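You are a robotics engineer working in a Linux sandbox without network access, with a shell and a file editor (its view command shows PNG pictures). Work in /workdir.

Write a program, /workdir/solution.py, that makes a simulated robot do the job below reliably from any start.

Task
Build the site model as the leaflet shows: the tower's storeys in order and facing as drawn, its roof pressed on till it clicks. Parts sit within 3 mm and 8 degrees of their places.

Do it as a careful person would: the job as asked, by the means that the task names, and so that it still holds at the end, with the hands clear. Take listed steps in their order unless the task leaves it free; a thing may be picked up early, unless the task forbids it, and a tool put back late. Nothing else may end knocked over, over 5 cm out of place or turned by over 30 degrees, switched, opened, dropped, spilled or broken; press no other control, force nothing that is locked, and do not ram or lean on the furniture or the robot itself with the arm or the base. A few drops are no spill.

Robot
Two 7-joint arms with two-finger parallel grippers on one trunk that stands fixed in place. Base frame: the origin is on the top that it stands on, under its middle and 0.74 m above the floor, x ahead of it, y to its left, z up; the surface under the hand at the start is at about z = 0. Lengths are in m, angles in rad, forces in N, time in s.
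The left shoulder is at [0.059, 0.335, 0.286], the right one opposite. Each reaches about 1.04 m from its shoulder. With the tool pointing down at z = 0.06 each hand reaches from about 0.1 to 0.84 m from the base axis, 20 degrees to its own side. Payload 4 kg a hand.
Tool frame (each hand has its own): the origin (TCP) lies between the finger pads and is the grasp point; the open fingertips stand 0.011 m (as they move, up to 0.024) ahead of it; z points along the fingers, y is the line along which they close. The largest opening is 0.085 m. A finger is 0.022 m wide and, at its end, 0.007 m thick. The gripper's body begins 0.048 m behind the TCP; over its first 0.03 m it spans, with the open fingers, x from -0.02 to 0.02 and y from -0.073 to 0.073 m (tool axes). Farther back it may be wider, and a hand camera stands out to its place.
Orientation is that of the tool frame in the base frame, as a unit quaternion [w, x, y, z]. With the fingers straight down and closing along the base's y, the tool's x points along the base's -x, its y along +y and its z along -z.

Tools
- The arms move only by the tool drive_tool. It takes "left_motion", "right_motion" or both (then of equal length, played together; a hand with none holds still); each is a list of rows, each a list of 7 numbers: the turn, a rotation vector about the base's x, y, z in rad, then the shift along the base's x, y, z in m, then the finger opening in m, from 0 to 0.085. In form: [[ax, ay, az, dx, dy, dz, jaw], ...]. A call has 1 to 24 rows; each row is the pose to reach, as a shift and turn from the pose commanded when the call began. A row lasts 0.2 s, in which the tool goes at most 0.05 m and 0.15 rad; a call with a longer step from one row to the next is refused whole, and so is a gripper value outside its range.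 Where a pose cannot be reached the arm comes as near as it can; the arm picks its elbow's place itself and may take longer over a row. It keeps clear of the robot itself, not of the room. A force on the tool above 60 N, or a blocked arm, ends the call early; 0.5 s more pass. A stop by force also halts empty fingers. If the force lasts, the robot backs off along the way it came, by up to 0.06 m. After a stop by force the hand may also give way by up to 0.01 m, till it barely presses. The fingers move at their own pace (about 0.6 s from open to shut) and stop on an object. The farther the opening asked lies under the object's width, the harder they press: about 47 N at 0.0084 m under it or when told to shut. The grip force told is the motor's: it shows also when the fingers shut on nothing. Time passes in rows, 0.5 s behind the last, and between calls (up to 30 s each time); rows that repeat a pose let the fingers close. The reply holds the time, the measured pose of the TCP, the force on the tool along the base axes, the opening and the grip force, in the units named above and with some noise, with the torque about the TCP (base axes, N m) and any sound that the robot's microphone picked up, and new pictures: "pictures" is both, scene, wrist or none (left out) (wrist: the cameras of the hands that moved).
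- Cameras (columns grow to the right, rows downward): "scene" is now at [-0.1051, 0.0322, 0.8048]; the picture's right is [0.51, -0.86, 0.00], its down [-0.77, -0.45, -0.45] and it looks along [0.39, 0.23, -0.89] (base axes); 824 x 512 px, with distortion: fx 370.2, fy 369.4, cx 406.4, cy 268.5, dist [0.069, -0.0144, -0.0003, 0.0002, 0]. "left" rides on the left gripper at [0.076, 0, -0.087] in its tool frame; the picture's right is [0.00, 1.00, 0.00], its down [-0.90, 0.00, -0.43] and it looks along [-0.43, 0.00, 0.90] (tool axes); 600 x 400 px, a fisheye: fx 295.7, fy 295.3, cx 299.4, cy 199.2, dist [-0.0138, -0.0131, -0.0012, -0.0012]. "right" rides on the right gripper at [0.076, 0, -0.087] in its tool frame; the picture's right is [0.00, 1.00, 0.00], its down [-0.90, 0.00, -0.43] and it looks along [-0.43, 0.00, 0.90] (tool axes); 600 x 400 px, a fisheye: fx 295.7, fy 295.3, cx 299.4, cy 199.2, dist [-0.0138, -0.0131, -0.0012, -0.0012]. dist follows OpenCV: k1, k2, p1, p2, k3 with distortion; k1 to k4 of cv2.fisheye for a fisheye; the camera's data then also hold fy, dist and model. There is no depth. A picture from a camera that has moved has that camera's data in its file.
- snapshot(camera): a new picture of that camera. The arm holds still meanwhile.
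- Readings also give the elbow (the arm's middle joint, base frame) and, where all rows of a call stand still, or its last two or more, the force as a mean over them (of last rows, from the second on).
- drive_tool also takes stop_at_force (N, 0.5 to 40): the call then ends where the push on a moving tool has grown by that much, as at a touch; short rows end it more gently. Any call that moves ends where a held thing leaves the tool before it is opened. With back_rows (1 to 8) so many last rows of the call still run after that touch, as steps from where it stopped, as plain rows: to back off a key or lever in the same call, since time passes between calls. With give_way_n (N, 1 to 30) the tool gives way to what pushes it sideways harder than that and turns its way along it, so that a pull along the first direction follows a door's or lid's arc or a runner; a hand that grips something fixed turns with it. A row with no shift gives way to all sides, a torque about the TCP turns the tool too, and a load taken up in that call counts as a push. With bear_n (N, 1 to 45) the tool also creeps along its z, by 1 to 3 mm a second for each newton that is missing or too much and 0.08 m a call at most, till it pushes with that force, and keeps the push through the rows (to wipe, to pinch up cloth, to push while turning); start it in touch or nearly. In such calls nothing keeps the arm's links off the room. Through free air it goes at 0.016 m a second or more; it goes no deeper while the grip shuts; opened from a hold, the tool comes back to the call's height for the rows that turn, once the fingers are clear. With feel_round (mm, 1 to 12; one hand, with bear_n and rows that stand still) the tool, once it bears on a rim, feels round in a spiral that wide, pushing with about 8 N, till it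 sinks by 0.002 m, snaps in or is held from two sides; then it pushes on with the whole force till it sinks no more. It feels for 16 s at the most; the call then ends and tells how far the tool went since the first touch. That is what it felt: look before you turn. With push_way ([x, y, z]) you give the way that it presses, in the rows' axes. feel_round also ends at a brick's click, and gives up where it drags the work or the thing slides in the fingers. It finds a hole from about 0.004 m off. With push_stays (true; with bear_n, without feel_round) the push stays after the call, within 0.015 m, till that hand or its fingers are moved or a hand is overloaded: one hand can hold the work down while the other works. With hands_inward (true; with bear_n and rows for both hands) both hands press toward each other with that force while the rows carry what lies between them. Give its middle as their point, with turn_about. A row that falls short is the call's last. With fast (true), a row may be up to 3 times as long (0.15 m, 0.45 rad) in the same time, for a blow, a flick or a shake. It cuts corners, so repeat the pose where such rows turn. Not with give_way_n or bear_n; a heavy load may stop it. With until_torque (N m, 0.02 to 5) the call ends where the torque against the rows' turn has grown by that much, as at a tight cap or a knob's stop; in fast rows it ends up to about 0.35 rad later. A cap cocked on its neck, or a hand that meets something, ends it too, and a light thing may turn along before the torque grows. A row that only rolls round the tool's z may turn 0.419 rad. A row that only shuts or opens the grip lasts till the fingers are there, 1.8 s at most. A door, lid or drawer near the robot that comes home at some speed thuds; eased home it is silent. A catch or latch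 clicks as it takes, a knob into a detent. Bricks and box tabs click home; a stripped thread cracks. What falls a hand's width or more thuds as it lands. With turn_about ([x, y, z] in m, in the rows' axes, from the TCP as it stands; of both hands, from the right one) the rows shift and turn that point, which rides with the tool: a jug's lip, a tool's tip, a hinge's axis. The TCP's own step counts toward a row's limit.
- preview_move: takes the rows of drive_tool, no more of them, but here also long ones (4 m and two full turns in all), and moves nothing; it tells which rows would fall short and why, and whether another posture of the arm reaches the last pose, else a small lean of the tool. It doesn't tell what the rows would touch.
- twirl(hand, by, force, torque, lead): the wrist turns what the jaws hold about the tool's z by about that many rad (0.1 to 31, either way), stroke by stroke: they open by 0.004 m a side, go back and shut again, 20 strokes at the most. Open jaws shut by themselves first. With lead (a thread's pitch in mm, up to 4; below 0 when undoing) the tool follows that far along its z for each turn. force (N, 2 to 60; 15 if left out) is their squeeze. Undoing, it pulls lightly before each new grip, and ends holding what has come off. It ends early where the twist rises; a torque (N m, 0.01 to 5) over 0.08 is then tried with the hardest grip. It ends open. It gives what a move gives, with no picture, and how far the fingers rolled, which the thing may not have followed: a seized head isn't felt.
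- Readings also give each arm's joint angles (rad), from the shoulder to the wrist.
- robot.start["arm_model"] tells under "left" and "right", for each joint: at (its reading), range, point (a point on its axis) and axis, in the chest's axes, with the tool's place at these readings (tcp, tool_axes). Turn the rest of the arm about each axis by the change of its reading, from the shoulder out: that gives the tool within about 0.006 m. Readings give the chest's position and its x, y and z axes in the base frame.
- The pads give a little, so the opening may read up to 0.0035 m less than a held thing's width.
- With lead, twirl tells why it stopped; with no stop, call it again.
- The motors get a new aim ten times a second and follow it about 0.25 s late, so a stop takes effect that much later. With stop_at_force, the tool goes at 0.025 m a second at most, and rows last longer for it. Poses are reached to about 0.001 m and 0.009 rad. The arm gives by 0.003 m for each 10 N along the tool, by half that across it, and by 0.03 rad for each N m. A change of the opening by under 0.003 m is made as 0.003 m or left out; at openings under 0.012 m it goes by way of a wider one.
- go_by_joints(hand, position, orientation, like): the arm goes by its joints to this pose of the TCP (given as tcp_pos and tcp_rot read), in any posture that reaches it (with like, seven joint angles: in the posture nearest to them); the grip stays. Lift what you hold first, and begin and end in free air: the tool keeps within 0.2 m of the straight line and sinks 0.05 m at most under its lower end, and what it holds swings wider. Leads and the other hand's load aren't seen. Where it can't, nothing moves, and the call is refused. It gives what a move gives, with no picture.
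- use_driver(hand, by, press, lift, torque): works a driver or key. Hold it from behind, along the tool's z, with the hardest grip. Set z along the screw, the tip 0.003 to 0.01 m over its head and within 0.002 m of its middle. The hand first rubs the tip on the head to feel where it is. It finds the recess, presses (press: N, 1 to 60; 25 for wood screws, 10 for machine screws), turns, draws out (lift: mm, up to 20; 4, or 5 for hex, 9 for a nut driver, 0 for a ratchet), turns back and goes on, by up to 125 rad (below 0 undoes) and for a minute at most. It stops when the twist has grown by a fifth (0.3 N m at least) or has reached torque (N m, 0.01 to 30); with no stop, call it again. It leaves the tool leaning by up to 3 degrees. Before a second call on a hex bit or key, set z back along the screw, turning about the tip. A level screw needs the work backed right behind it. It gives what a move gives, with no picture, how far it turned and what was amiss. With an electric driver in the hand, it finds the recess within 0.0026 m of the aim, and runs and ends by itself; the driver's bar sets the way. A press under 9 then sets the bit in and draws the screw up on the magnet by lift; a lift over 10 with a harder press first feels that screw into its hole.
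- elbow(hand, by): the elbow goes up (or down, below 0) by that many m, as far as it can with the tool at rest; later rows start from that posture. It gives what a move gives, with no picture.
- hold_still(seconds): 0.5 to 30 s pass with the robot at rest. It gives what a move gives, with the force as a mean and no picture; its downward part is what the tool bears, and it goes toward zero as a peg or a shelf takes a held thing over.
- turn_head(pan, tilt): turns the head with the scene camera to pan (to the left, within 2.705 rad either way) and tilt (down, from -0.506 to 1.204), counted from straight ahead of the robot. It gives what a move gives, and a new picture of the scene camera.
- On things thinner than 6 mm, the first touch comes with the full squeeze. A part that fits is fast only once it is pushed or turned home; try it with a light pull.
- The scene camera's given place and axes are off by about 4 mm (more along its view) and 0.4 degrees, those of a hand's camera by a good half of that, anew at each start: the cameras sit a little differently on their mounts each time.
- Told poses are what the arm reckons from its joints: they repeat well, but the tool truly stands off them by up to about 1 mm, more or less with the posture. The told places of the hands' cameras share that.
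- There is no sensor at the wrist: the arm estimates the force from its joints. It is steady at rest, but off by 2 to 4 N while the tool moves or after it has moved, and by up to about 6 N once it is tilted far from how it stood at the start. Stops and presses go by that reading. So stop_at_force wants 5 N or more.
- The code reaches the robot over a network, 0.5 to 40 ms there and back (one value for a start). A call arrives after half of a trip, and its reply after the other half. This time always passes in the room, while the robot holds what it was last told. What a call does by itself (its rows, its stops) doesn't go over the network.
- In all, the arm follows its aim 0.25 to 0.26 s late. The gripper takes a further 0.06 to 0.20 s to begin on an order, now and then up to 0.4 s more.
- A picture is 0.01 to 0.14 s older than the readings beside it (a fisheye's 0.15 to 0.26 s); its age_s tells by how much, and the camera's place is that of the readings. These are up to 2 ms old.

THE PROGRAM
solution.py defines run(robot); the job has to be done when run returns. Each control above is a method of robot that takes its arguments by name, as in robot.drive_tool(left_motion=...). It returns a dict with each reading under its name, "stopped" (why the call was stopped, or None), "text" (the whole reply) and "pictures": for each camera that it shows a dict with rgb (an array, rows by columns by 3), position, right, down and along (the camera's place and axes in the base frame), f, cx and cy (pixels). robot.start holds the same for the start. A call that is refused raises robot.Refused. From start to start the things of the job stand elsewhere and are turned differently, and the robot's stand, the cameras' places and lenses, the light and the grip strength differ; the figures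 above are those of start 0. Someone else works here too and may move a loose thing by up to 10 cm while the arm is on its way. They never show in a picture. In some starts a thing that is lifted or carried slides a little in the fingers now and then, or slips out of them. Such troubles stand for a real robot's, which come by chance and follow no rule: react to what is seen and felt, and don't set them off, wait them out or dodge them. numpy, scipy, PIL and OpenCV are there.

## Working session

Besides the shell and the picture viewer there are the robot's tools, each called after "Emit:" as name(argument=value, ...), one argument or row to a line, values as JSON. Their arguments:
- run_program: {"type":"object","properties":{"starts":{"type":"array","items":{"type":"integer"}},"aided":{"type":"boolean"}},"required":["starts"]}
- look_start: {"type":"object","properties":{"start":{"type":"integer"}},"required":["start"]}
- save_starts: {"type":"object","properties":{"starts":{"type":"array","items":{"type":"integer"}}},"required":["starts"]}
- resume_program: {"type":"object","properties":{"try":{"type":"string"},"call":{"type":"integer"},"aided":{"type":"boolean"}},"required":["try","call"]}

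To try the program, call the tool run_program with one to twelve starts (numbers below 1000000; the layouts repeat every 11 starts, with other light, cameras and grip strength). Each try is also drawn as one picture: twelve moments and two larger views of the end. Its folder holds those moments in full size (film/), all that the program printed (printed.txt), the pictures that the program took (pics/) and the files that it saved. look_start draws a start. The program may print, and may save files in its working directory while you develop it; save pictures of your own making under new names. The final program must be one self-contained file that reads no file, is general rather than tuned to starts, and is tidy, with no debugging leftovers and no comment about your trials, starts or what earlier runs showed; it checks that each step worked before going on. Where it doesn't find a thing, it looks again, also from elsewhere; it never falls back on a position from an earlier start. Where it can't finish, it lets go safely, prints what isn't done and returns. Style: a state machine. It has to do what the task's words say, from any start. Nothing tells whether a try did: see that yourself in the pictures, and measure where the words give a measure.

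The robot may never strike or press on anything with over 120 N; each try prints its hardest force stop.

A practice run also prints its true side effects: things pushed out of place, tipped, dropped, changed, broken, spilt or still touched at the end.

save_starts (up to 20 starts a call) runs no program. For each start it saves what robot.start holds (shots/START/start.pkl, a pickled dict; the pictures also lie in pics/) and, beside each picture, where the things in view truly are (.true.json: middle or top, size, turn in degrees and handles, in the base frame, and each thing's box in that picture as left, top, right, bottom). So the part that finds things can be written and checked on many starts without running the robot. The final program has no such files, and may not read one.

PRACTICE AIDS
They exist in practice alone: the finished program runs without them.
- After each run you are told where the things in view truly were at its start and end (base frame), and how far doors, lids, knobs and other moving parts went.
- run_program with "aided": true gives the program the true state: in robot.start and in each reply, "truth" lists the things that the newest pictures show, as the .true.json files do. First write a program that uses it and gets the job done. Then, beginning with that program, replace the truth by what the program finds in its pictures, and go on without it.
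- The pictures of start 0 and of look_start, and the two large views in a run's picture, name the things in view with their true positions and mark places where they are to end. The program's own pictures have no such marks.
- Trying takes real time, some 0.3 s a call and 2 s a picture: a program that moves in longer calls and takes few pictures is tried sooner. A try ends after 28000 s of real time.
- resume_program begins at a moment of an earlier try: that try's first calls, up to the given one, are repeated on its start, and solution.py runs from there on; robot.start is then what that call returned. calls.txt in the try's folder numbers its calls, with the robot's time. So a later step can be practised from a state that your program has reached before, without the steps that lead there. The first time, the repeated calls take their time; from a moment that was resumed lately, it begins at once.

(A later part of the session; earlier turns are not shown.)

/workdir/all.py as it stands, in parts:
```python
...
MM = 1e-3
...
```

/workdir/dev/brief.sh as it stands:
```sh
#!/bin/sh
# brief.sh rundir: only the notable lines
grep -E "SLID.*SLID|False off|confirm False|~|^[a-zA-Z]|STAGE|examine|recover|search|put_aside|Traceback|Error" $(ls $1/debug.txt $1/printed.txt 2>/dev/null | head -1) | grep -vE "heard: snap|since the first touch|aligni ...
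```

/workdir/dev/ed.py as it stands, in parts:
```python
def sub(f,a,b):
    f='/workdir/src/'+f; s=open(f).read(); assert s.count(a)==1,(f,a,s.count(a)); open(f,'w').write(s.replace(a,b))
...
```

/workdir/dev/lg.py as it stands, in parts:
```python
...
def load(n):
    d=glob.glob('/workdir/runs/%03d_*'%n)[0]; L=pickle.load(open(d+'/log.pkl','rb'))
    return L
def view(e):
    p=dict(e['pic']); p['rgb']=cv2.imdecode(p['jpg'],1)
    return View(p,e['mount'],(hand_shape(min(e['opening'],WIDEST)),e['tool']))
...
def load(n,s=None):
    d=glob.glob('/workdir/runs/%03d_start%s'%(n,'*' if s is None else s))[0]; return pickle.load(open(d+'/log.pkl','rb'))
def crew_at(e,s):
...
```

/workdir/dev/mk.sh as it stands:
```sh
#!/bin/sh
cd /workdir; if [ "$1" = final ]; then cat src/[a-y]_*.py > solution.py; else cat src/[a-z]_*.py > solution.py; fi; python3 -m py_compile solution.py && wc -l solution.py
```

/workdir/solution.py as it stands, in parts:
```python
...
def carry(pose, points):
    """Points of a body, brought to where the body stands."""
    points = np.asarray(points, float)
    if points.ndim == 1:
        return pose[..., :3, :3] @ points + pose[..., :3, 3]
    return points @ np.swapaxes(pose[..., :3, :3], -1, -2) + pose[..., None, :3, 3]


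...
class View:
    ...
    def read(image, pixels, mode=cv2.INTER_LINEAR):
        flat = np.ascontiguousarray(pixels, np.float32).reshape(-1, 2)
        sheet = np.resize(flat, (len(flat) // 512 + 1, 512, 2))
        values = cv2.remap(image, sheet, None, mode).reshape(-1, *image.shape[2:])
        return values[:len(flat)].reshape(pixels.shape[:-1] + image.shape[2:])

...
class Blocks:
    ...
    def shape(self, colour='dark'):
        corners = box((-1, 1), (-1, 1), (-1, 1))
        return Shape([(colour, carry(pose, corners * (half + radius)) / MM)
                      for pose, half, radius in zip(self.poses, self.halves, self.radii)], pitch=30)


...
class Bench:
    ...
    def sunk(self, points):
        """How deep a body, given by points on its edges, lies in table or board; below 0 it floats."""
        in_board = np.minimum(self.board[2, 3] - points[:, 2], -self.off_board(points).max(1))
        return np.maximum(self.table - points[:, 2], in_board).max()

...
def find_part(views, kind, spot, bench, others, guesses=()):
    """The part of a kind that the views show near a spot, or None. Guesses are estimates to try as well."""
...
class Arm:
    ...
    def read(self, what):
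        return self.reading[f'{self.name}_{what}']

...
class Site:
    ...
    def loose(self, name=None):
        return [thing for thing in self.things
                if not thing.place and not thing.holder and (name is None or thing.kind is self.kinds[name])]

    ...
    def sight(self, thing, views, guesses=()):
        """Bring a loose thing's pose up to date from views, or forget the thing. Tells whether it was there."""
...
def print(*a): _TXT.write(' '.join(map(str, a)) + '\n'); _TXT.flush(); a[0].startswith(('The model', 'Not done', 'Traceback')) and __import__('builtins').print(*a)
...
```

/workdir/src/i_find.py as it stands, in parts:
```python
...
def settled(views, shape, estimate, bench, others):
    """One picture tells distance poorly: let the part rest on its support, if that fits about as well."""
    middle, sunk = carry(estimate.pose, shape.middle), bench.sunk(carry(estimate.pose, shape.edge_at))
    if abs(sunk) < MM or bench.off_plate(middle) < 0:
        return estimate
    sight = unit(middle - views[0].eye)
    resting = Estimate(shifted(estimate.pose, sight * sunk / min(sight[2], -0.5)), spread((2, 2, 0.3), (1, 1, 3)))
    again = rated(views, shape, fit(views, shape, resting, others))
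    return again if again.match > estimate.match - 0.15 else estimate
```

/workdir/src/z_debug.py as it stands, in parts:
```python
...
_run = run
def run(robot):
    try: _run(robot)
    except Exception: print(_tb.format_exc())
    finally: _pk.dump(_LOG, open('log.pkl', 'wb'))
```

```bash
cd /workdir && cat src/m_build.py
```

```text
# ------------------------------------------------------------------ the job

def way_out(tool):
    """The way up along which open fingers pass the sides of what they straddle."""
    return unit(Z - tool[:3, 1] * tool[2, 1])


class Builder:
    """The state machine. Each state is a method that returns the next one; None ends the job.

    find_bench > survey > choose > reach > grip > carry_over > align > insert > release > verify > choose
    and at last press > inspect > finish. search looks for a lost part, examine at one that lies oddly; set_down ends a
    carry to a free spot; recover and put_aside follow any trouble; give_up ends the job after too many attempts.
    """

    MOST_ATTEMPTS = 16
    LAG = 1.2 * MM  # of a part's foot behind the tool, while it is dragged over a rim

    def __init__(self, robot):
        self.robot, self.crew = robot, Crew(robot)
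        self.site = self.crew.site
        self.move = self.aim = self.seat = self.origin = None
        self.attempts = self.blocks = self.most_built = self.presses = 0
        self.clicked = False

    @property
    def arm(self):
        return self.crew.arm

    def run(self):
        state = self.find_bench
        while state:
            try:
                state = state()
            except (Trouble, self.robot.Refused) as trouble:
                print(f'{state.__name__}: {trouble}')
                if self.aim is not None and not isinstance(trouble, Slipped):
                    self.arm.shunned.append(self.aim)
                self.attempts, self.aim = self.attempts + 1, None
                state = self.finish if state == self.give_up else self.recover
            if state in (self.choose, self.recover) and self.attempts > self.MOST_ATTEMPTS + 4 * (state == self.recover):
                state = self.give_up

    def travel(self, goal, jaw=None):
        if not self.crew.travel(self.arm, goal, jaw):
            raise Trouble(f'the {self.arm.name} arm has no clear way')

    def target(self, held, plate=None):
        """The tool pose that takes the part, which lies at held in the tool frame, to its goal."""
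        move = self.move
        goal = (plate or self.site.bench.plate).pose @ move.goal if move.place else move.goal
        return goal @ inverse(held)

    def height(self):
        """How far the held part is above its seat."""
        return self.arm.tool[2, 3] - self.seat[2, 3]

    def sits(self, thing, views):
        """Whether a built-in thing is seen at its place, in these views or else from two other sides."""
        for bearing in (1.0, -1.0, None):
            if any(self.site.in_place(thing, view) for view in views):
                return True
            if bearing:
                views = self.crew.look_at(self.site.middle_of(thing), 0.24, bearing, 0.4) or views
        self.site.unbuild(thing, views[0])
        print(f'the {thing.kind.colour} part is not at its place')
        return False

    def note(self, what, value):
        pass

    # -- states

    def find_bench(self):
        """Find the plate in the pictures of the start, or else from the arms' parking poses."""
        crew, pictures = self.crew, self.robot.start['pictures']
        views = [View(pictures['scene'])] + [arm.view(pictures[arm.name]) for arm in crew.arms]
        for arm in (*crew.arms, None):
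            plate = best_of(list(filter(None, [find_plate([view], self.site.plate_shape) for view in views])))
            if plate:
                self.site.bench = Bench(Estimate(levelled(plate.pose, PLATE_TOP), plate.cov))
                return self.survey
            if arm:
                crew.park(arm)
                views = [arm.look(), View(self.robot.snapshot(camera='scene')['pictures']['scene'])]
        raise Trouble('the plate is not in sight')

    def survey(self):
        """Look over the bench with the nearer arm: board, leaflets and parts."""
        crew, site, bench = self.crew, self.site, self.site.bench
        views = crew.use(min(crew.arms, key=lambda arm: np.linalg.norm(bench.board[:3, 3] - arm.chain.foot)))
        bench.board = Bench(bench.plate).board
        side = np.sign((carry(self.arm.tool, 0.2 * X) - bench.board[:3, 3])[1]) or 1
        for x, y in ((-0.2, 0.22), (0.03, 0.28), (0.06, 0), (0.03, -0.28), (-0.2, -0.22)):
            views += crew.look_at(carry(bench.board, (x, side * y, 0)), 0.33)
        bench.measure(views, site.bodies())
        site.hunt(views)
        return self.choose

    def choose(self):
        """Plan the move for the leaflet's next step."""
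        crew, site, self.aim = self.crew, self.site, None
        steps, built = site.open_places(), sum(bool(thing.place) for thing in site.things)
        if built > self.most_built:
            self.most_built, self.attempts = built, 0
            for arm in crew.arms:
                arm.shunned = []
        self.attempts += 1
        if not steps:
            return self.inspect if self.clicked or self.presses >= 3 else self.press
        things = site.loose(steps[0][0].kind)
        if not things:
            return self.search
        move = crew.plan(things, steps[0], FINGER_GAP)
        if not (move and move.thing.estimate.upright) and not all(thing.examined for thing in things):
            return self.examine
        move = move or crew.plan(things, steps[0], RELEASE_GAP) or crew.clearing(things, steps[0])
        if not move:
            for thing in things:
                thing.examined = False
            raise Trouble(f'there is no way to take the {steps[0][0].kind}')
        self.move = move
        return self.reach

    def examine(self):
        """The parts that are needed next seem toppled or out of grasp: look at each from two sides."""
        crew, site = self.crew, self.site
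        for thing in site.loose(site.open_places()[0][0].kind):
            middle, thing.examined = site.middle_of(thing), True
            views = crew.look_at(middle, 0.2, -0.8, 0.45) + crew.look_at(middle, 0.2, 0.8, 0.45)
            if views and not site.sight(thing, views):
                site.hunt(views)
        return self.choose

    def search(self):
        """Look for the part that is needed next, all over the bench."""
        site = self.site
        name = site.open_places()[0][0].kind
        for x, y in ((0, 0), (0, 0.27), (-0.22, 0.25), (-0.22, -0.25), (0, -0.27), (0.1, -0.4), (0.1, 0.4), (-0.15, 0)):
            for view in self.crew.look_at(carry(site.bench.board, (x, y, 0)), 0.3):
                site.sight_plate(view)
                site.review(view)
            if site.loose(name):
                return self.choose
        self.attempts += 3
        self.crew.use(self.crew.other(self.arm))
        raise Trouble(f'the {name} is not to be found')

    def reach(self):
        """Hover over the part and look at it closely; plan anew if it is not as it was thought to be."""
        move, site = self.move, self.site
        self.crew.use(move.arm)
        self.aim = move.pick
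        self.travel(shifted(self.aim, way_out(self.aim) * HOVER), opened(move.width, move.gap))
        view = self.arm.look()
        site.sight_plate(view)
        there = site.sight(move.thing, [view])
        site.review(view, move.thing)
        if not there:
            print(f'the {move.kind.colour} part is not where it was')
            self.arm.shunned.append(self.aim)
            return self.choose
        change = difference(move.pick, self.aim)
        hand = hand_blocks(move.width)[:3] + hand_blocks(self.arm.jaw)
        room_left = self.crew.room(self.arm, move.thing).check(move.pick[None], hand)[2][0]
        if np.linalg.norm(change[:3]) > 8 * MM or np.linalg.norm(change[3:]) > 12 * DEG or room_left < 0.5 * MM:
            return self.choose
        return self.grip

    def grip(self):
        """Go down around the part, close the fingers and lift it."""
        move, thing, arm = self.move, self.move.thing, self.arm
        arm.go(shifted(move.pick, way_out(move.pick) * (HOVER - 0.008)))
        if arm.feel(move.pick, 10) and arm.feel(move.pick, 10) and arm.off(move.pick) > 3 * MM:
            raise Trouble('the fingers met something on their way down')
        if not self.site.confirm(thing, arm.look()):
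            raise Trouble('the part is not between the fingers')
        seen = Estimate(thing.estimate.pose @ move.twin, thing.estimate.cov).moved(inverse(arm.tool))
        arm.set_jaw(max(move.width - SQUEEZE, move.width / 2))
        if not arm.holds(move.width):
            raise Trouble('the fingers did not close on the part')
        lift, seat = 0.035, self.site.seat_under(thing, thing.estimate.pose)
        if seat:
            lift = max(lift, PLATE_TOP + seat.pose[2, 3] + seat.entry + 0.018 - thing.estimate.pose[2, 3])
        squared = nudged(inverse(move.grip), difference(seen.pose, inverse(move.grip)) * (1, 0, 1, 0, 1, 0))
        thing.estimate = Estimate(squared, seen.cov + spread((0.4, 1, 0.4), (0.6, 0.4, 0.6)))
        thing.holder, thing.gripped, arm.held, arm.snapped = arm, squared, thing, False
        self.origin, self.blocks = self.site.pose_of(thing), 0
        arm.go(shifted(arm.tool, Z * lift), 0.012)
        return self.carry_over

    def carry_over(self):
        move = self.move
        self.aim = self.target(move.thing.estimate.pose)
        self.travel(shifted(self.aim, Z * (0.018 + (move.place.entry if move.place else 0))))
        return self.align if move.place else self.set_down

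    def held_pose(self, view):
        """Where the part lies in the tool frame now."""
        if not self.arm.holds(self.move.width):
            raise Slipped('the part is no longer between the fingers')
        return inverse(self.arm.tool) @ self.site.sight_held(self.move.thing, view).pose

    def set_down(self):
        """Stand the part on its free spot."""
        arm = self.arm
        self.seat = self.target(self.held_pose(arm.look()))
        arm.go(shifted(self.seat, Z * 0.008))
        while arm.feel(shifted(self.seat, -Z * 0.004), 6, 0.002) and self.height() > 3 * MM and self.blocks < 3:
            self.blocks += 1
        self.move.thing.regrips += 1
        return self.release

    def align(self):
        """Bring the part over its seat, by pictures that show both."""
        arm, move = self.arm, self.move
        for height in (5 * MM, 3 * MM, 3 * MM):
            view = arm.look()
            held, plate = self.held_pose(view), self.site.sight_plate(view)
            if plate is None:
                raise Trouble('the plate is not in sight')
            self.seat = self.target(held, plate)
            change = difference(self.seat, self.aim)
            if np.linalg.norm(change[:3]) > 6 * MM or np.linalg.norm(change[3:]) > 5 * DEG:
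                cost = holding_costs(self.crew.room(arm), (self.seat @ held)[None], inverse(held)[None],
                                     np.array([move.width]), RELEASE_GAP, max(HOVER, move.place.entry + 0.02))
                self.attempts += 1
                if not np.isfinite(cost).all() or self.attempts > self.MOST_ATTEMPTS:
                    raise Trouble('the part cannot be seated as it is held now')
                return self.carry_over
            goal = shifted(self.seat, Z * (move.place.entry + height))
            change = difference(goal, arm.tool)
            self.note('aligning', None)
            arm.go(goal, 0.01)
            if np.linalg.norm(change[:2]) < 1.2 * MM and np.linalg.norm(change[3:]) < DEG and abs(change[2]) < 4 * MM:
                break
        return self.insert

    def insert(self):
        """Lower the part into its seat. If it catches on the rim, aim anew; from the second time, feel round first."""
        arm, place = self.arm, self.move.place
        for force in (6, 8):
            if self.height() > place.inside:
                touched = arm.feel(shifted(self.seat, Z * max(place.entry - 12 * MM, -3 * MM)), force, 0.002)
                self.note('probe', touched)
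        if self.height() > place.inside and self.blocks:
            self.note('blocked', arm.look())
            arm.play([arm.tool], bear_n=8, feel_round=min(1 + self.blocks, 4), push_way=[0, 0, -1])
            astray = (arm.tool - self.seat)[:3, 3] * (1, 1, 0)
            if self.height() < place.inside:
                self.seat = shifted(self.seat, unit(astray) * max(np.linalg.norm(astray) - self.LAG, 0))
                arm.feel(shifted(self.seat, Z * self.height()), 8)
            self.note('felt', None)
        if self.height() > place.inside:
            self.note('blocked', arm.look())
            self.blocks += 1
            arm.rise(place.entry + 4 * MM - self.height())
            if self.blocks > 4:
                raise Trouble('the part does not go into its seat')
            return self.align
        for force in (8, 12, 16):
            if self.height() > place.proud + 1.5 * MM:
                touched = arm.feel(shifted(self.seat, -Z * 4 * MM), force)
                self.note('down', touched)
        self.note('seated', arm.look())
        return self.release

    def release(self):
        move, arm = self.move, self.arm
        arm.set_jaw(opened(move.width, RELEASE_GAP))
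        move.thing.estimate = move.thing.estimate.loosened(spread(1, 2)).moved(arm.tool)
        move.thing.holder, move.thing.place, arm.held, self.aim = None, move.place, None, None
        if move.place and move.place.proud:
            self.clicked, self.presses = arm.snapped, 0
        arm.go(shifted(arm.tool, Z * max(0.045, move.place.entry + 0.012 if move.place else 0)), 0.012)
        return self.verify

    def verify(self):
        """See whether the part stayed as it was put."""
        thing, views = self.move.thing, [self.arm.look()]
        if thing.place:
            self.sits(thing, views)
        else:
            self.site.sight(thing, views)
        return self.choose

    def press(self):
        """Set the fingertips on the roof and press till it clicks."""
        site = self.site
        roof = next(thing for thing in site.things if thing.place.proud)
        arm, tool = self.crew.pressing(roof)
        self.crew.use(arm)
        self.aim = site.pose_of(roof) @ tool
        self.travel(shifted(self.aim, Z * 0.03), STRADDLE)
        site.sight_plate(arm.look())
        self.seat, arm.snapped = site.pose_of(roof) @ tool, False
        arm.go(shifted(self.seat, Z * 0.024))
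        for force in (8, 10):
            if self.height() > roof.place.inside:
                arm.feel(shifted(self.seat, -Z * 2 * MM), force, 0.003)
                self.note('on roof', None)
        for force in (18, 27, 36, 45):
            if not arm.snapped and self.height() < roof.place.inside:
                arm.play([arm.tool] * 10, bear_n=force, push_way=[0, 0, -1])
                self.note('pressed', None)
        self.clicked, self.presses, self.aim = arm.snapped, self.presses + 1, None
        arm.rise(HOVER + 0.015)
        self.sits(roof, [arm.look()])
        return self.choose

    def inspect(self):
        """A last look at all that could have been knocked from its place."""
        views = self.crew.look_at(self.site.bench.plate.pose[:3, 3], 0.32) or [self.arm.look()]
        exposed = [thing for thing in self.site.things if 'storey' not in thing.place.kind]
        return self.finish if all(self.sits(thing, views) for thing in exposed) else self.choose

    def recover(self):
        """After any trouble: get the hand clear, and see how things lie now."""
        arm, site = self.arm, self.site
        if site.bench is None or arm is None or not arm.calibrated and not site.things:
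            return self.find_bench
        if arm.held and arm.holds(self.move.width):
            return self.put_aside
        spot = arm.tool[:3, 3] * (1, 1, 0)
        if arm.held:
            site.things.remove(arm.held)
            arm.held = None
        if self.move and arm.jaw < opened(self.move.width, RELEASE_GAP):
            arm.set_jaw(opened(self.move.width, RELEASE_GAP))
        arm.rise(HOVER)
        for view in self.crew.look_at(spot, 0.26) or [arm.look()]:
            site.sight_plate(view)
            site.review(view)
        return self.choose

    def put_aside(self):
        """Set the held part down on a free spot, or else back where it was, to take it anew."""
        arm, move = self.arm, self.move
        if move.place and self.seat is not None and np.linalg.norm((arm.tool - self.seat)[:2, 3]) < 0.01:
            arm.rise(move.place.entry + 0.018 - self.height())
        stages, grip = self.crew.stages(move.thing, (28, 90)), inverse(move.thing.estimate.pose)
        costs = holding_costs(self.crew.room(arm), stages, grip[None], np.array([move.width]), RELEASE_GAP)[:, 0]
        best = np.argsort(costs + 8 * np.sqrt(np.abs(1 - stages[:, 2, 2])))[:3]
        for goal in (*stages[best[np.isfinite(costs[best])]], self.origin):
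            if self.crew.route(arm, shifted(goal @ grip, Z * 0.018), arm.jaw):
                move.place, move.goal, self.blocks = None, goal, 0
                return self.carry_over
        return self.give_up

    def give_up(self):
        """Lower what is held till it rests, and let go."""
        arm = self.arm
        if arm and arm.held:
            arm.feel(shifted(arm.tool, -Z * arm.tool[2, 3]), 6)
            arm.set_jaw(opened(self.move.width, RELEASE_GAP))
            self.site.things.remove(arm.held)
            arm.held = None
            arm.rise(HOVER)
        return self.finish

    def finish(self):
        """Take the hand clear and tell how the job stands."""
        try:
            if self.arm:
                self.crew.park(self.arm)
        except (Trouble, self.robot.Refused) as trouble:
            print(trouble)
        missing = [place.kind for step in self.site.open_places() for place in step]
        if missing:
            print('Not done: ' + ', '.join(missing))
        else:
            print('The model is built.' if self.clicked else 'Not done: the roof is on, but it did not click.')


def run(robot):
    Builder(robot).run()
```

```bash
cd /workdir && sh dev/mk.sh && cat dev/walls.py && cat dev/topple.py && cat dev/lg.py && for s in 147 151; do sh dev/brief.sh runs/024_start$s 170 | grep -E "FORCED|Not done|built|STAGE|:.*(not|no )" | head -30; done
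```

```text
2203 solution.py
exec(open('/workdir/dev/lg.py').read())
def desc(m): return None if not m else '%s w%d cost %.1f %s'%(m.arm.name,m.width*1e3,m.cost,'direct' if m.place else 'stage up %.1f'%m.goal[2,2])
def plan(C,th):
    st=[s for s in C.site.open_places() if s[0].kind==th.name][0]
    return C.plan([th],st,FINGER_GAP) or C.plan([th],st,RELEASE_GAP)
if len(sys.argv)==1:
  for n,s in ((24,143),(24,145),(21,37),(21,38)):
    L=load(n,s); e=L[-1]; C=crew_at(e,s)
    for t in C.site.loose('tree'): t0=time.time(); print(n,s,(C.site.middle_of(t)*1e3).round(),t.estimate.pose[:3,2].round(2),desc(plan(C,t)),'%.0fs'%(time.time()-t0))
else:
  n,s=map(int,sys.argv[1].split(':')); L=load(n,s); C=crew_at(L[-1],s); t=C.site.loose('tree')[0]; kind=t.kind
  a=min(C.arms,key=lambda a:np.linalg.norm(a.chain.foot-C.site.bench.plate.pose[:3,3])); C.site.things=[x for x in C.site.things if x.place or x is t]
  for b in range(0,360,30):
    r=turn(Z*b*DEG); p=a.chain.foot+r@X*0.0675; o=[]
    for flip in (0,180):
      pose=kind.lying(turn(Z*(b+90+flip)*DEG)@kind.rests[1],p[0],p[1],0); pose=shifted(pose,-pose[:3,2]*(0.030-kind.shape.middle[2]))
      o+=['%.1f'%grip_costs(C.room(x,t),kind,pose,RELEASE_GAP)[0].min() for x in C.arms]
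    print(b,o)
# can the planner bring every toppled rest to its place?  python3 dev/topple.py run:start kinds...
exec(open('/workdir/dev/lg.py').read())
n,s=map(int,sys.argv[1].split(':')); L=load(n,s); e=L[-1]
rnd=np.random.default_rng(int(sys.argv[2]))
for name in sys.argv[3:]:
    name=name.replace('_',' '); k=K[name]; out=[]
    for r,rest in enumerate(k.rests):
        if r==0: continue
        for rep in range(2):
            C=crew_at(e,s); S=C.site; order=[p for st in S.steps for p in st]; first=[p.kind for p in order].index(name)
            S.things=[]
            for p in order[:first]:
                t=Thing(K[p.kind],None); t.place=p; S.things.append(t)
            xy=carry(S.bench.board,(rnd.uniform(-.08,.05),rnd.choice([-1,1])*rnd.uniform(.19,.28),0))
            t=Thing(k,Estimate(k.lying(turn(Z*rnd.uniform(0,6.3))@rest,*xy),spread(1,1))); S.things.append(t); seq=''
            for step in range(5):
                m=C.plan([t],S.open_places()[0],FINGER_GAP) or C.plan([t],S.open_places()[0],RELEASE_GAP)
                if not m: seq+='NONE'; break
                seq+='%s%d'%(m.arm.name[0],m.cost)
                if m.place: break
                seq+='>'; t.estimate.pose=m.goal; t.regrips+=1
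            else: seq+='LOOP'
            out.append('%d:%s'%(r,seq))
    print(name,' '.join(out),flush=True)
exec(open('/workdir/dev/dv.py').read())
K=make_kinds(); PS=plate_shape()
def load(n):
    d=glob.glob('/workdir/runs/%03d_*'%n)[0]; L=pickle.load(open(d+'/log.pkl','rb'))
    return L
def view(e):
    p=dict(e['pic']); p['rgb']=cv2.imdecode(p['jpg'],1)
    return View(p,e['mount'],(hand_shape(min(e['opening'],WIDEST)),e['tool']))
def cur(e):
    t=[t for t in e['things'] if t[4]]
    return t[0] if t else None
def lst(L):
    print(' '.join('%d:%s/%s'%(i,e['state'],cur(e)[0][:4] if cur(e) else '') for i,e in enumerate(L)))
def full(e,label='',draw=True,gain=1.0):
    v=view(e); im=np.clip(v.rgb*255*gain,0,255).astype(np.uint8).copy()
    t=cur(e)
    if t and draw:
        for p in v.project(Outline(v,K[t[0]].shape,t[1]).points): cv2.circle(im,(int(p[0]),int(p[1])),0,(255,0,255),-1)
    cv2.putText(im,label+' '+e['state'],(3,13),0,0.5,(255,255,0),1); return im
def zoom(e,size=400,pad=30,draw=True,label=''):
    v=view(e); t=cur(e); P=Outline(v,K[t[0]].shape,t[1]).points
    if len(P)<3: P=carry(t[1],K[t[0]].shape.corners)
    if draw: return overlay(v,P,size,pad=pad,text=label+' '+e['state'])
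    u=v.project(P); lo=u.min(0)-pad; hi=u.max(0)+pad; c=(lo+hi)/2; z=size/(hi-lo).max()
    im=cv2.warpAffine(v.rgb,np.array([[z,0,size/2-z*c[0]],[0,z,size/2-z*c[1]]]),(size,size),flags=cv2.INTER_CUBIC)
    im=np.clip(im*255*min(2.2,0.95/max(0.2,np.percentile(im,98))),0,255).astype(np.uint8); cv2.putText(im,label+' '+e['state'],(3,13),0,0.45,(255,255,0),1); return im
def crop(v,P,size=400,pad=10,pts=None,text=''):
    u=v.project(P); lo=u.min(0)-pad; hi=u.max(0)+pad; c=(lo+hi)/2; z=size/(hi-lo).max()
    M=np.array([[z,0,size/2-z*c[0]],[0,z,size/2-z*c[1]]])
    im=cv2.warpAffine(v.rgb,M,(size,size),flags=cv2.INTER_CUBIC)
    im=np.clip(255*np.clip(im*min(3,0.95/max(0.2,np.percentile(im,98))),0,1)**0.7,0,255).astype(np.uint8)
    if pts is not None and len(pts):
        for p in v.project(pts)@M[:,:2].T+M[:,2]: cv2.circle(im,(int(p[0]*16),int(p[1]*16)),12,(0,255,255),-1,cv2.LINE_AA,4)
    cv2.putText(im,text,(3,13),0,0.45,(255,255,0),1); return im
def plate_in(v,e):
    return fit([v],PS,Estimate(e['plate'],spread((2,2,.8),(.2,.2,1))))
def load(n,s=None):
    d=glob.glob('/workdir/runs/%03d_start%s'%(n,'*' if s is None else s))[0]; return pickle.load(open(d+'/log.pkl','rb'))
def crew_at(e,s):
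    st=pickle.load(open(f'/workdir/shots/{s%11}/start.pkl','rb'))
    class R: start=st
    C=Crew(R); S=C.site; S.kinds=K
    S.bench=Bench(Estimate(e['plate'],spread(.5,.1))); S.bench.board=e['board']; S.bench.feet=e['feet']
    places=[p for st_ in S.steps for p in st_]
    for n,p,pl,h,c,cov in e['things']:
        t=Thing(K[n],Estimate(p,cov)); t.name=n; t.cur=c
        if pl: t.place=min((q for q in places if q.kind==n),key=lambda q:np.linalg.norm((e['plate']@q.pose-p)[:3,3]))
        S.things.append(t)
    def put(a,T):
        a.reading=dict(a.reading); a.reading[a.name+'_tcp_pos']=T[:3,3]; a.reading[a.name+'_tcp_rot']=np.roll(Rotation.from_matrix(T[:3,:3]).as_quat(),1); a.reading[a.name+'_joint angles']=a.chain.solve(T[None])[0][0]
    for a in C.arms:
        a.calibrated=True
        if a.name==e['arm']: put(a,e['tool']); C.arm=a
        else: put(a,C.parking(a))
    return C
FORCED SLIP of yellow at [ 329. -266.  101.]
FORCED SLIP of purple at [ 368. -495.  125.]
FORCED SLIP of green at [ 286. -261.  107.]
[287.6] choose (cpu 5.3) >>> green right cost 7.3 w24 tilt -45 STAGE [0.32 0.09 0.01] at [ 294. -364.   21.] up 0.01
FORCED SLIP of red at [413. 140. 198.]
[574.8] choose (cpu 3.0) >>> red left cost 15.0 w34 tilt -82 STAGE [0.33 0.09 0.02] at [406. 112.  19.] up -0.60
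The model is built.
[ 40.1] choose (cpu 1.6) >>> yellow right cost 6.1 w58 tilt -7 STAGE [ 0.22  0.07 -0.  ] at [ 479. -372.   20.] up 1.00
FORCED SLIP of purple at [ 355. -622.  125.]
[141.2] choose (cpu 0.9) >>> pink right cost 8.9 w18 tilt 0 STAGE [ 0.22  0.07 -0.  ] at [ 415. -460.   17.] up 1.00
FORCED SLIP of green at [ 228. -200.  120.]
[362.0] choose (cpu 4.1) >>> green left cost 14.2 w24 tilt -90 STAGE [0.24 0.09 0.01] at [ 368. -114.   20.] up 0.03
FORCED SLIP of white at [ 223. -243.  155.]
[553.2] choose (cpu 1.5) >>> white right cost 18.9 w58 tilt -142 STAGE [0.23 0.07 0.02] at [ 132. -358.   11.] up -1.00
FORCED SLIP of green at [ 231. -199.   99.]
[853.6] choose (cpu 5.0) >>> green right cost 11.7 w24 tilt 105 STAGE [ 0.28 -0.01  0.02] at [ 219. -107.   20.] up -0.01
The model is built.
```

```bash
cd /workdir && cat dev/brief.sh && tail -5 runs/024_start143/calls.txt && sh dev/brief.sh runs/024_start143 170 | tail -40
```

```text
#!/bin/sh
# brief.sh rundir: only the notable lines
grep -E "SLID.*SLID|False off|confirm False|~|^[a-zA-Z]|STAGE|examine|recover|search|put_aside|Traceback|Error" $(ls $1/debug.txt $1/printed.txt 2>/dev/null | head -1) | grep -vE "heard: snap|since the first touch|aligning" | uniq | cut -c1-${2:-190}
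186 361.0 s drive_tool
187 366.2 s drive_tool
188 367.0 s drive_tool
189 367.0 s snapshot
190 371.9 s drive_tool
FORCED SLIP of green at [239. 251. 119.]
carry_over: forced
[167.6] recover (cpu 0.7) lacking []
[232.9] examine (cpu 1.0) green [122. 316.  11.] up -0.03 m0.65
choose: there is no way to take the tree
[238.7] recover (cpu 0.4) lacking []
[251.1] examine (cpu 1.3) green [121. 315.  11.] up 0.07 m0.59
choose: there is no way to take the tree
[262.7] recover (cpu 0.5) lacking []
[275.5] examine (cpu 1.2) green [120. 315.  11.] up 0.07 m0.56
choose: there is no way to take the tree
[286.4] recover (cpu 0.4) lacking []
[299.0] examine (cpu 1.2) green [112. 316.   2.] up 0.10 m0.73
choose: there is no way to take the tree
[310.0] recover (cpu 0.4) lacking []
[321.4] examine (cpu 0.5) green [121. 317.  11.] up 0.03 m0.66
choose: there is no way to take the tree
[331.5] recover (cpu 0.4) lacking []
[344.3] examine (cpu 1.2) green [112. 316.   2.] up 0.09 m0.74
choose: there is no way to take the tree
[354.1] recover (cpu 0.5) lacking []
Not done: tree, orange storey, white storey, teal storey, white storey, blue storey, roof
```

```bash
cd /workdir && cat > /tmp/t1.py <<'E'
exec(open('/workdir/dev/lg.py').read())
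L=load(24,143); idx=[i for i,e in enumerate(L) if e['state']=='examine']; print(idx)
import solution
for a,b in zip(idx[::2],idx[1::2]):
    C=crew_at(L[a],143); S=C.site; t=S.loose('tree')[0]; vs=[view(L[a]),view(L[b])]
    st=globals()['settled']
    def s2(views,shape,e,bench,others):
        r=st(views,shape,e,bench,others)
        print('  ',(carry(e.pose,shape.middle)*1e3).round(),'m%.2f'%e.match,'sunk %.1f'%(1e3*bench.sunk(carry(e.pose,shape.edge_at))),'->',(carry(r.pose,shape.middle)*1e3).round(),'m%.2f'%r.match, [(v.eye*1e3).round() for v in views]); return r
    find_part.__globals__['settled']=s2
    S.sight(t,vs); find_part.__globals__['settled']=st
E
head -c 600 dev/dv.py; cd /tmp && python3 /tmp/t1.py 2>&1 | tail -20
```

```text
import sys,glob,pickle,json,time
def build(pat='[a-y]_*.py'):
    return ''.join(open(f).read() for f in sorted(glob.glob('/workdir/src/'+pat)))
exec(compile(build(),'/workdir/all.py','exec'))
open('/workdir/all.py','w').write(build())
np.set_printoptions(precision=2,suppress=True,linewidth=170)
def wr(n,im): cv2.imwrite('/workdir/v/'+n+'.png',np.ascontiguousarray(np.clip(im,0,255).astype(np.uint8)[:,:,::-1]))
def tile(ims,n):
    H=max(i.shape[0] for i in ims);W=max(i.shape[1] for i in ims)
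    ims=[np.pad(i,((0,H-i.shape[0]),(0,W-i.shape[1]),(0,0))) for i in ims]; ims+=[ims[0]*0]*(-len(ims)%[44, 45, 47, 48, 50, 51, 53, 54, 56, 57, 59, 60]
   [119. 316.   8.] m0.63 sunk 3.4 -> [122. 316.  11.] m0.65 [array([269., 316., 145.]), array([269., 316., 147.])]
   [113. 316.   3.] m0.74 sunk 8.7 -> [121. 315.  11.] m0.59 [array([270., 317., 145.]), array([268., 315., 146.])]
   [112. 316.   2.] m0.70 sunk 9.1 -> [120. 315.  11.] m0.56 [array([268., 315., 145.]), array([268., 315., 145.])]
   [112. 316.   2.] m0.73 sunk 9.6 -> [112. 316.   2.] m0.73 [array([267., 315., 145.]), array([267., 316., 145.])]
   [113. 319.   2.] m0.77 sunk 8.9 -> [121. 317.  11.] m0.66 [array([253., 278., 137.]), array([253., 278., 137.])]
   [112. 316.   2.] m0.74 sunk 9.4 -> [112. 316.   2.] m0.74 [array([267., 317., 145.]), array([268., 316., 145.])]
```

```bash
cd /workdir && cat > /tmp/e.py <<'E'
exec(open('/workdir/dev/ed.py').read())
sub('i_find.py',"return again if again.match > estimate.match - 0.15 else estimate","return again if again.match > estimate.match - 0.15 or sunk > 4 * MM else estimate")
sub('z_debug.py',"""def run(robot):
    try: _run(robot)""","""def run(robot):
    try:
        if robot.start['time'] > 5:
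            global _SLIPS
            _SLIPS = 0; print('resumed', str(list(robot.start)))
            robot.start['pictures'] = {c: robot.snapshot(camera=c)['pictures'][c] for c in ('scene', 'left', 'right')}
        _run(robot)""")
E
cat dev/ed.py; python3 /tmp/e.py; sh dev/mk.sh; grep -nE " 16[0-9]\.| 17[0-9]\." runs/024_start143/calls.txt; sh dev/brief.sh runs/024_start145 150 | head -8
```

```text
def sub(f,a,b):
    f='/workdir/src/'+f; s=open(f).read(); assert s.count(a)==1,(f,a,s.count(a)); open(f,'w').write(s.replace(a,b))
def cut(f,a,b,new):
    f='/workdir/src/'+f; s=open(f).read(); i=s.index(a); j=s.index(b,i) if b else len(s); open(f,'w').write(s[:i]+new+s[j:])
2208 solution.py
88:88 160.8 s drive_tool
89:89 162.3 s drive_tool
90:90 166.1 s drive_tool
91:91 167.6 s drive_tool
92:92 168.7 s drive_tool
93:93 170.4 s drive_tool
94:94 172.5 s drive_tool
95:95 172.5 s snapshot
[ 95.3] choose (cpu 0.7) >>> pink right cost 12.1 w18 tilt 0 STAGE [ 0.28 -0.06  0.01] at [ 389. -392.   16.] up 1.00
FORCED SLIP of pink at [ 395. -363.   93.]
carry_over: forced
[111.5] recover (cpu 0.6) lacking []
[115.8] examine (cpu 0.6) pink [ 376. -373.   17.] up -0.00 m0.96
[124.7] choose (cpu 1.4) >>> pink left cost 22.4 w70 tilt 75 STAGE [ 0.28 -0.06  0.01] at [ 376. -373.   17.] up -0.00
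FORCED SLIP of green at [ 180. -385.  131.]
carry_over: forced
```

Emit:
resume_program(
  try="024_start143",
  call=95,
  aided=true,
)

```text
start 143: the program ran to its end; ended at 678 s after 302 calls; force stops 0; side effects: none; picture: runs/025_start143/film.png
truly, at the start (base frame, m): orange storey block middle [0.454, 0.495, 0.018], turned -25.0 degrees; white storey block middle [0.038, 0.484, 0.011], turned 36.0 degrees; teal storey block middle [0.14, 0.466, 0.011], turned -33.0 degrees; white storey block middle [0.292, 0.484, 0.019], turned 8.0 degrees; blue storey block middle [0.358, 0.645, 0.017], turned -61.0 degrees; market hall middle [0.419, 0.177, 0.027], turned 14.0 degrees; planetarium dome middle [0.181, -0.014, 0.026], turned -174.0 degrees; foot bridge middle [0.414, 0.329, 0.017], turned -85.0 degrees; model tree middle [0.218, 0.095, 0.032], turned -82.0 degrees; model tree middle [0.111, 0.169, 0.024], turned 159.0 degrees; model tree middle [0.158, 0.088, 0.024], turned 121.0 degrees; tower roof middle [0.229, 0.621, 0.025], turned 172.0 degrees; site model leaflet middle [0.602, 0.044, 0.133], turned -88.0 degrees; control board leaflet middle [0.622, 0.525, 0.133], turned -90.0 degrees; site plate middle [0.286, 0.3, 0.077], turned -90.0 degrees; model kit board middle [0.323, 0.3, 0.009], turned -90.0 degrees
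truly, at the end (base frame, m): orange storey block middle [0.308, 0.357, 0.04], turned -90.0 degrees; white storey block middle [0.308, 0.346, 0.106], turned -90.0 degrees; teal storey block middle [0.309, 0.368, 0.084], turned 90.0 degrees; white storey block middle [0.308, 0.346, 0.062], turned -90.0 degrees; blue storey block middle [0.309, 0.368, 0.128], turned 90.0 degrees; market hall middle [0.332, 0.234, 0.048], turned -90.0 degrees; planetarium dome middle [0.243, 0.216, 0.05], turned 151.0 degrees; foot bridge middle [0.241, 0.296, 0.048], turned -90.0 degrees; model tree middle [0.23, 0.358, 0.053], turned 44.0 degrees; model tree middle [0.282, 0.26, 0.053], turned 179.0 degrees; model tree middle [0.23, 0.401, 0.053], turned -13.0 degrees; tower roof middle [0.308, 0.357, 0.157], turned 90.0 degrees
The model is built.
```

```bash
cd /workdir && grep -E ">>>|resumed|not|Trace" runs/025_start143/debug.txt | cut -c1-170 | head -40; grep -n -B1 -A3 "FORCED SLIP of green" runs/024_start145/debug.txt | cut -c1-150; wc -l runs/024_start145/calls.txt
```

```text
resumed ['stopped', 'text', 'time', 'left_tcp_pos', 'left_tcp_rot', 'left_contact_force', 'left_torque', 'left_opening', 'left_grip_force', 'left_joint angles', 'left_elb
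[202.5] choose (cpu 0.4) >>> yellow left cost 2.6 w58 tilt 7 direct at [332. 234.  48.] up 1.00
[236.8] choose (cpu 1.1) >>> purple right cost 3.3 w50 tilt 7 direct at [243. 216.  51.] up 1.00
[275.8] choose (cpu 0.5) >>> pink right cost 2.0 w18 tilt 0 direct at [240. 297.  47.] up 1.00
[295.5] choose (cpu 8.1) >>> green right cost 1.3 w24 tilt 15 direct at [158.  88.  24.] up 1.00
[329.6] choose (cpu 5.7) >>> green right cost 0.9 w24 tilt 22 direct at [111. 169.  24.] up 1.00
[369.7] choose (cpu 5.9) >>> green right cost 18.6 w6 tilt 97 STAGE [0.33 0.1  0.02] at [121. 315.  11.] up 0.07
[396.5] choose (cpu 11.7) >>> green left cost 7.9 w24 tilt 37 direct at [330.  86.  19.] up 0.01
[443.5] choose (cpu 0.7) >>> orange left cost 4.0 w58 tilt 37 direct at [454. 495.  19.] up 0.98
[475.2] choose (cpu 0.5) >>> white left cost 3.9 w58 tilt 29 direct at [292. 484.  20.] up 1.00
[503.5] choose (cpu 1.4) >>> teal left cost 6.6 w42 tilt 45 direct at [140. 466.  12.] up 1.00
[544.0] choose (cpu 0.3) >>> white left cost 4.4 w58 tilt 29 direct at [ 38. 485.  11.] up 1.00
[580.8] choose (cpu 0.4) >>> blue left cost 2.6 w58 tilt 7 direct at [358. 645.  17.] up 0.99
grip: the part is not between the fingers
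[600.3] choose (cpu 0.2) >>> blue left cost 2.4 w58 tilt 7 direct at [407. 692.  12.] up 1.00
[631.1] choose (cpu 0.3) >>> red left cost 3.9 w34 tilt 0 direct at [229. 621.  25.] up 1.00
76-    elbow [-1.2  0.8  0.5] -> [-1.5  0.8  0.2] tool [-0.2  0.  -0.2 -0.   0.   0.1] F [-1.2, -1.0, -0.1] 
77:FORCED SLIP of green at [ 180. -385.  131.]
78-carry_over: forced
79-    elbow [-0.4  0.4 -0.4] -> [-0.2  0.4 -0.1] tool [ 0.9  0.1 -0.4 -0.  -0.  -0.1] F [-0.7, -0.1, -1.2] 
80-[235.9] recover (cpu 0.6) lacking ['tree']
259 runs/024_start145/calls.txt
```

```bash
cd /workdir && grep -nE " 2(3[3-9]|4[0-9])\." runs/024_start145/calls.txt
```

```text
136:136 234.4 s drive_tool
137:137 235.9 s drive_tool
138:138 237.1 s drive_tool
139:139 238.8 s drive_tool
140:140 240.2 s elbow
141:141 244.0 s drive_tool
142:142 244.1 s snapshot
143:143 249.7 s elbow
```

Emit:
resume_program(
  try="024_start145",
  call=142,
  aided=true,
)

```text
start 145: the program ran to its end; ended at 866 s after 379 calls; force stops 0; side effects: none; picture: runs/026_start145/film.png
truly, at the start (base frame, m): orange storey block middle [0.329, -0.168, 0.019], turned -90.0 degrees; white storey block middle [0.23, -0.145, 0.019], turned -47.0 degrees; teal storey block middle [0.01, -0.168, 0.011], turned 127.0 degrees; white storey block middle [0.406, -0.159, 0.017], turned 71.0 degrees; blue storey block middle [0.374, -0.035, 0.019], turned -90.0 degrees; market hall middle [0.376, -0.316, 0.027], turned 3.0 degrees; planetarium dome middle [0.356, -0.636, 0.029], turned -162.0 degrees; foot bridge middle [0.387, -0.392, 0.017], turned 28.0 degrees; model tree middle [0.062, -0.494, 0.024], turned 102.0 degrees; model tree middle [0.17, -0.589, 0.032], turned 141.0 degrees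; model tree middle [-0.02, -0.429, 0.024], turned 134.0 degrees; tower roof middle [0.183, -0.002, 0.021], turned -94.0 degrees; site model leaflet middle [0.559, -0.599, 0.133], turned -86.0 degrees; control board leaflet middle [0.572, -0.125, 0.133], turned -90.0 degrees; site plate middle [0.236, -0.35, 0.077], turned -90.0 degrees; model kit board middle [0.273, -0.35, 0.009], turned -90.0 degrees
truly, at the end (base frame, m): orange storey block middle [0.258, -0.293, 0.04], turned -90.0 degrees; white storey block middle [0.258, -0.304, 0.062], turned -90.0 degrees; white storey block middle [0.258, -0.305, 0.106], turned -90.0 degrees; blue storey block middle [0.258, -0.282, 0.128], turned 90.0 degrees; market hall middle [0.282, -0.417, 0.048], turned -90.0 degrees; planetarium dome middle [0.193, -0.435, 0.05], turned 120.0 degrees; foot bridge middle [0.191, -0.355, 0.048], turned -90.0 degrees; model tree middle [0.18, -0.251, 0.053], turned -135.0 degrees; model tree middle [0.18, -0.293, 0.053], turned -30.0 degrees; model tree middle [0.231, -0.39, 0.053], turned -121.0 degrees; tower roof middle [0.258, -0.293, 0.157], turned 90.0 degrees; drop off tray middle [0.458, 0.27, 0.03], turned -90.0 degrees
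The model is built.
```

```bash
cd /workdir && cp -r src src_before_tidy && cat > dev/lint.py <<'E'
import ast,glob,re,collections,sys
src=''.join(open(f).read() for f in sorted(glob.glob('/workdir/src/[a-y]_*.py')))
T=ast.parse(src)
loads=collections.Counter(); stores=collections.Counter()
for n in ast.walk(T):
    if isinstance(n,ast.Name): (loads if isinstance(n.ctx,ast.Load) else stores)[n.id]+=1
    if isinstance(n,ast.Attribute): (loads if isinstance(n.ctx,ast.Load) else stores)[n.attr]+=1
    if isinstance(n,(ast.FunctionDef,ast.ClassDef)): stores[n.name]+=1
    if isinstance(n,ast.alias): stores[(n.asname or n.name)]+=1
print('never read:',[k for k in stores if not loads[k] and not k.startswith('__')])
for f in ast.walk(T):
    if isinstance(f,ast.FunctionDef):
        L={n.id for n in ast.walk(f) if isinstance(n,ast.Name) and isinstance(n.ctx,ast.Load)}
        S={n.id for n in ast.walk(f) if isinstance(n,ast.Name) and isinstance(n.ctx,ast.Store)}|{a.arg for a in f.args.args}
        u=S-L-{'_','self','cls'}
        if u: print('unused in',f.name,u)
print('no docstring:',[f.name for f in ast.walk(T) if isinstance(f,(ast.FunctionDef,ast.ClassDef)) and not ast.get_docstring(f) and f.end_lineno-f.lineno>4 and f.name!='__init__'])
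for f in sorted(glob.glob('/workdir/src/[a-y]_*.py')):
    for i,l in enumerate(open(f),1):
        if len(l.rstrip('\n'))>120: print(f[13:],i,len(l)-1,l.strip()[:60])
E
python3 dev/lint.py; python3 -m pyflakes --version; python3 -m pycodestyle --version
```

```text
never read: ['_']
unused in note {'value', 'what'}
no docstring: ['storey_shape', 'bridge_shape', 'plate_shape', 'make_kinds', '_mark_edges', '_solid_skin', 'project', 'small_blocks', 'run', 'release', 'passable']
b_kit.py 50 121 flush = (self._within(alike, points + beside) | self._within
b_kit.py 136 123 trunk, crown = [(2.3, 0), (2.85, 0.8), (2.85, 18.4)], [(4, 1
d_fit.py 52 126 offset = steps[4:-4][best] + np.clip(0.25 * (before - after)
d_fit.py 145 126 return np.concatenate([w @ difference(view.told @ mount @ po
e_hand.py 55 122 own, np.broadcast_to(np.eye(3), own.shape), np.cross(own[:, 
f_parts.py 31 122 spots = box(np.linspace(-1, 1, 5) * max(0.7 * half, 7), (0,)
f_parts.py 70 131 [(Y, 24, 0, 24, 35), (Y, 6, 0, 1, 8), (Z, 48, 0, -2, 2)], 24
g_arm.py 160 122 share = np.linspace(0, 1, int(max(np.linalg.norm(change[:3])
i_find.py 75 122 return self.board @ frame(np.stack(np.broadcast_arrays(feet,
l_crew.py 152 123 moves[place].append(Move(thing, arm, k, twins[k], gap, place
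l_crew.py 163 122 needed = [site.middle_of(thing) for thing in things] + [(sit
m_build.py 43 121 if state in (self.choose, self.recover) and self.attempts > 
python3.13: No module named pyflakes
python3.13: No module named pycodestyle
```

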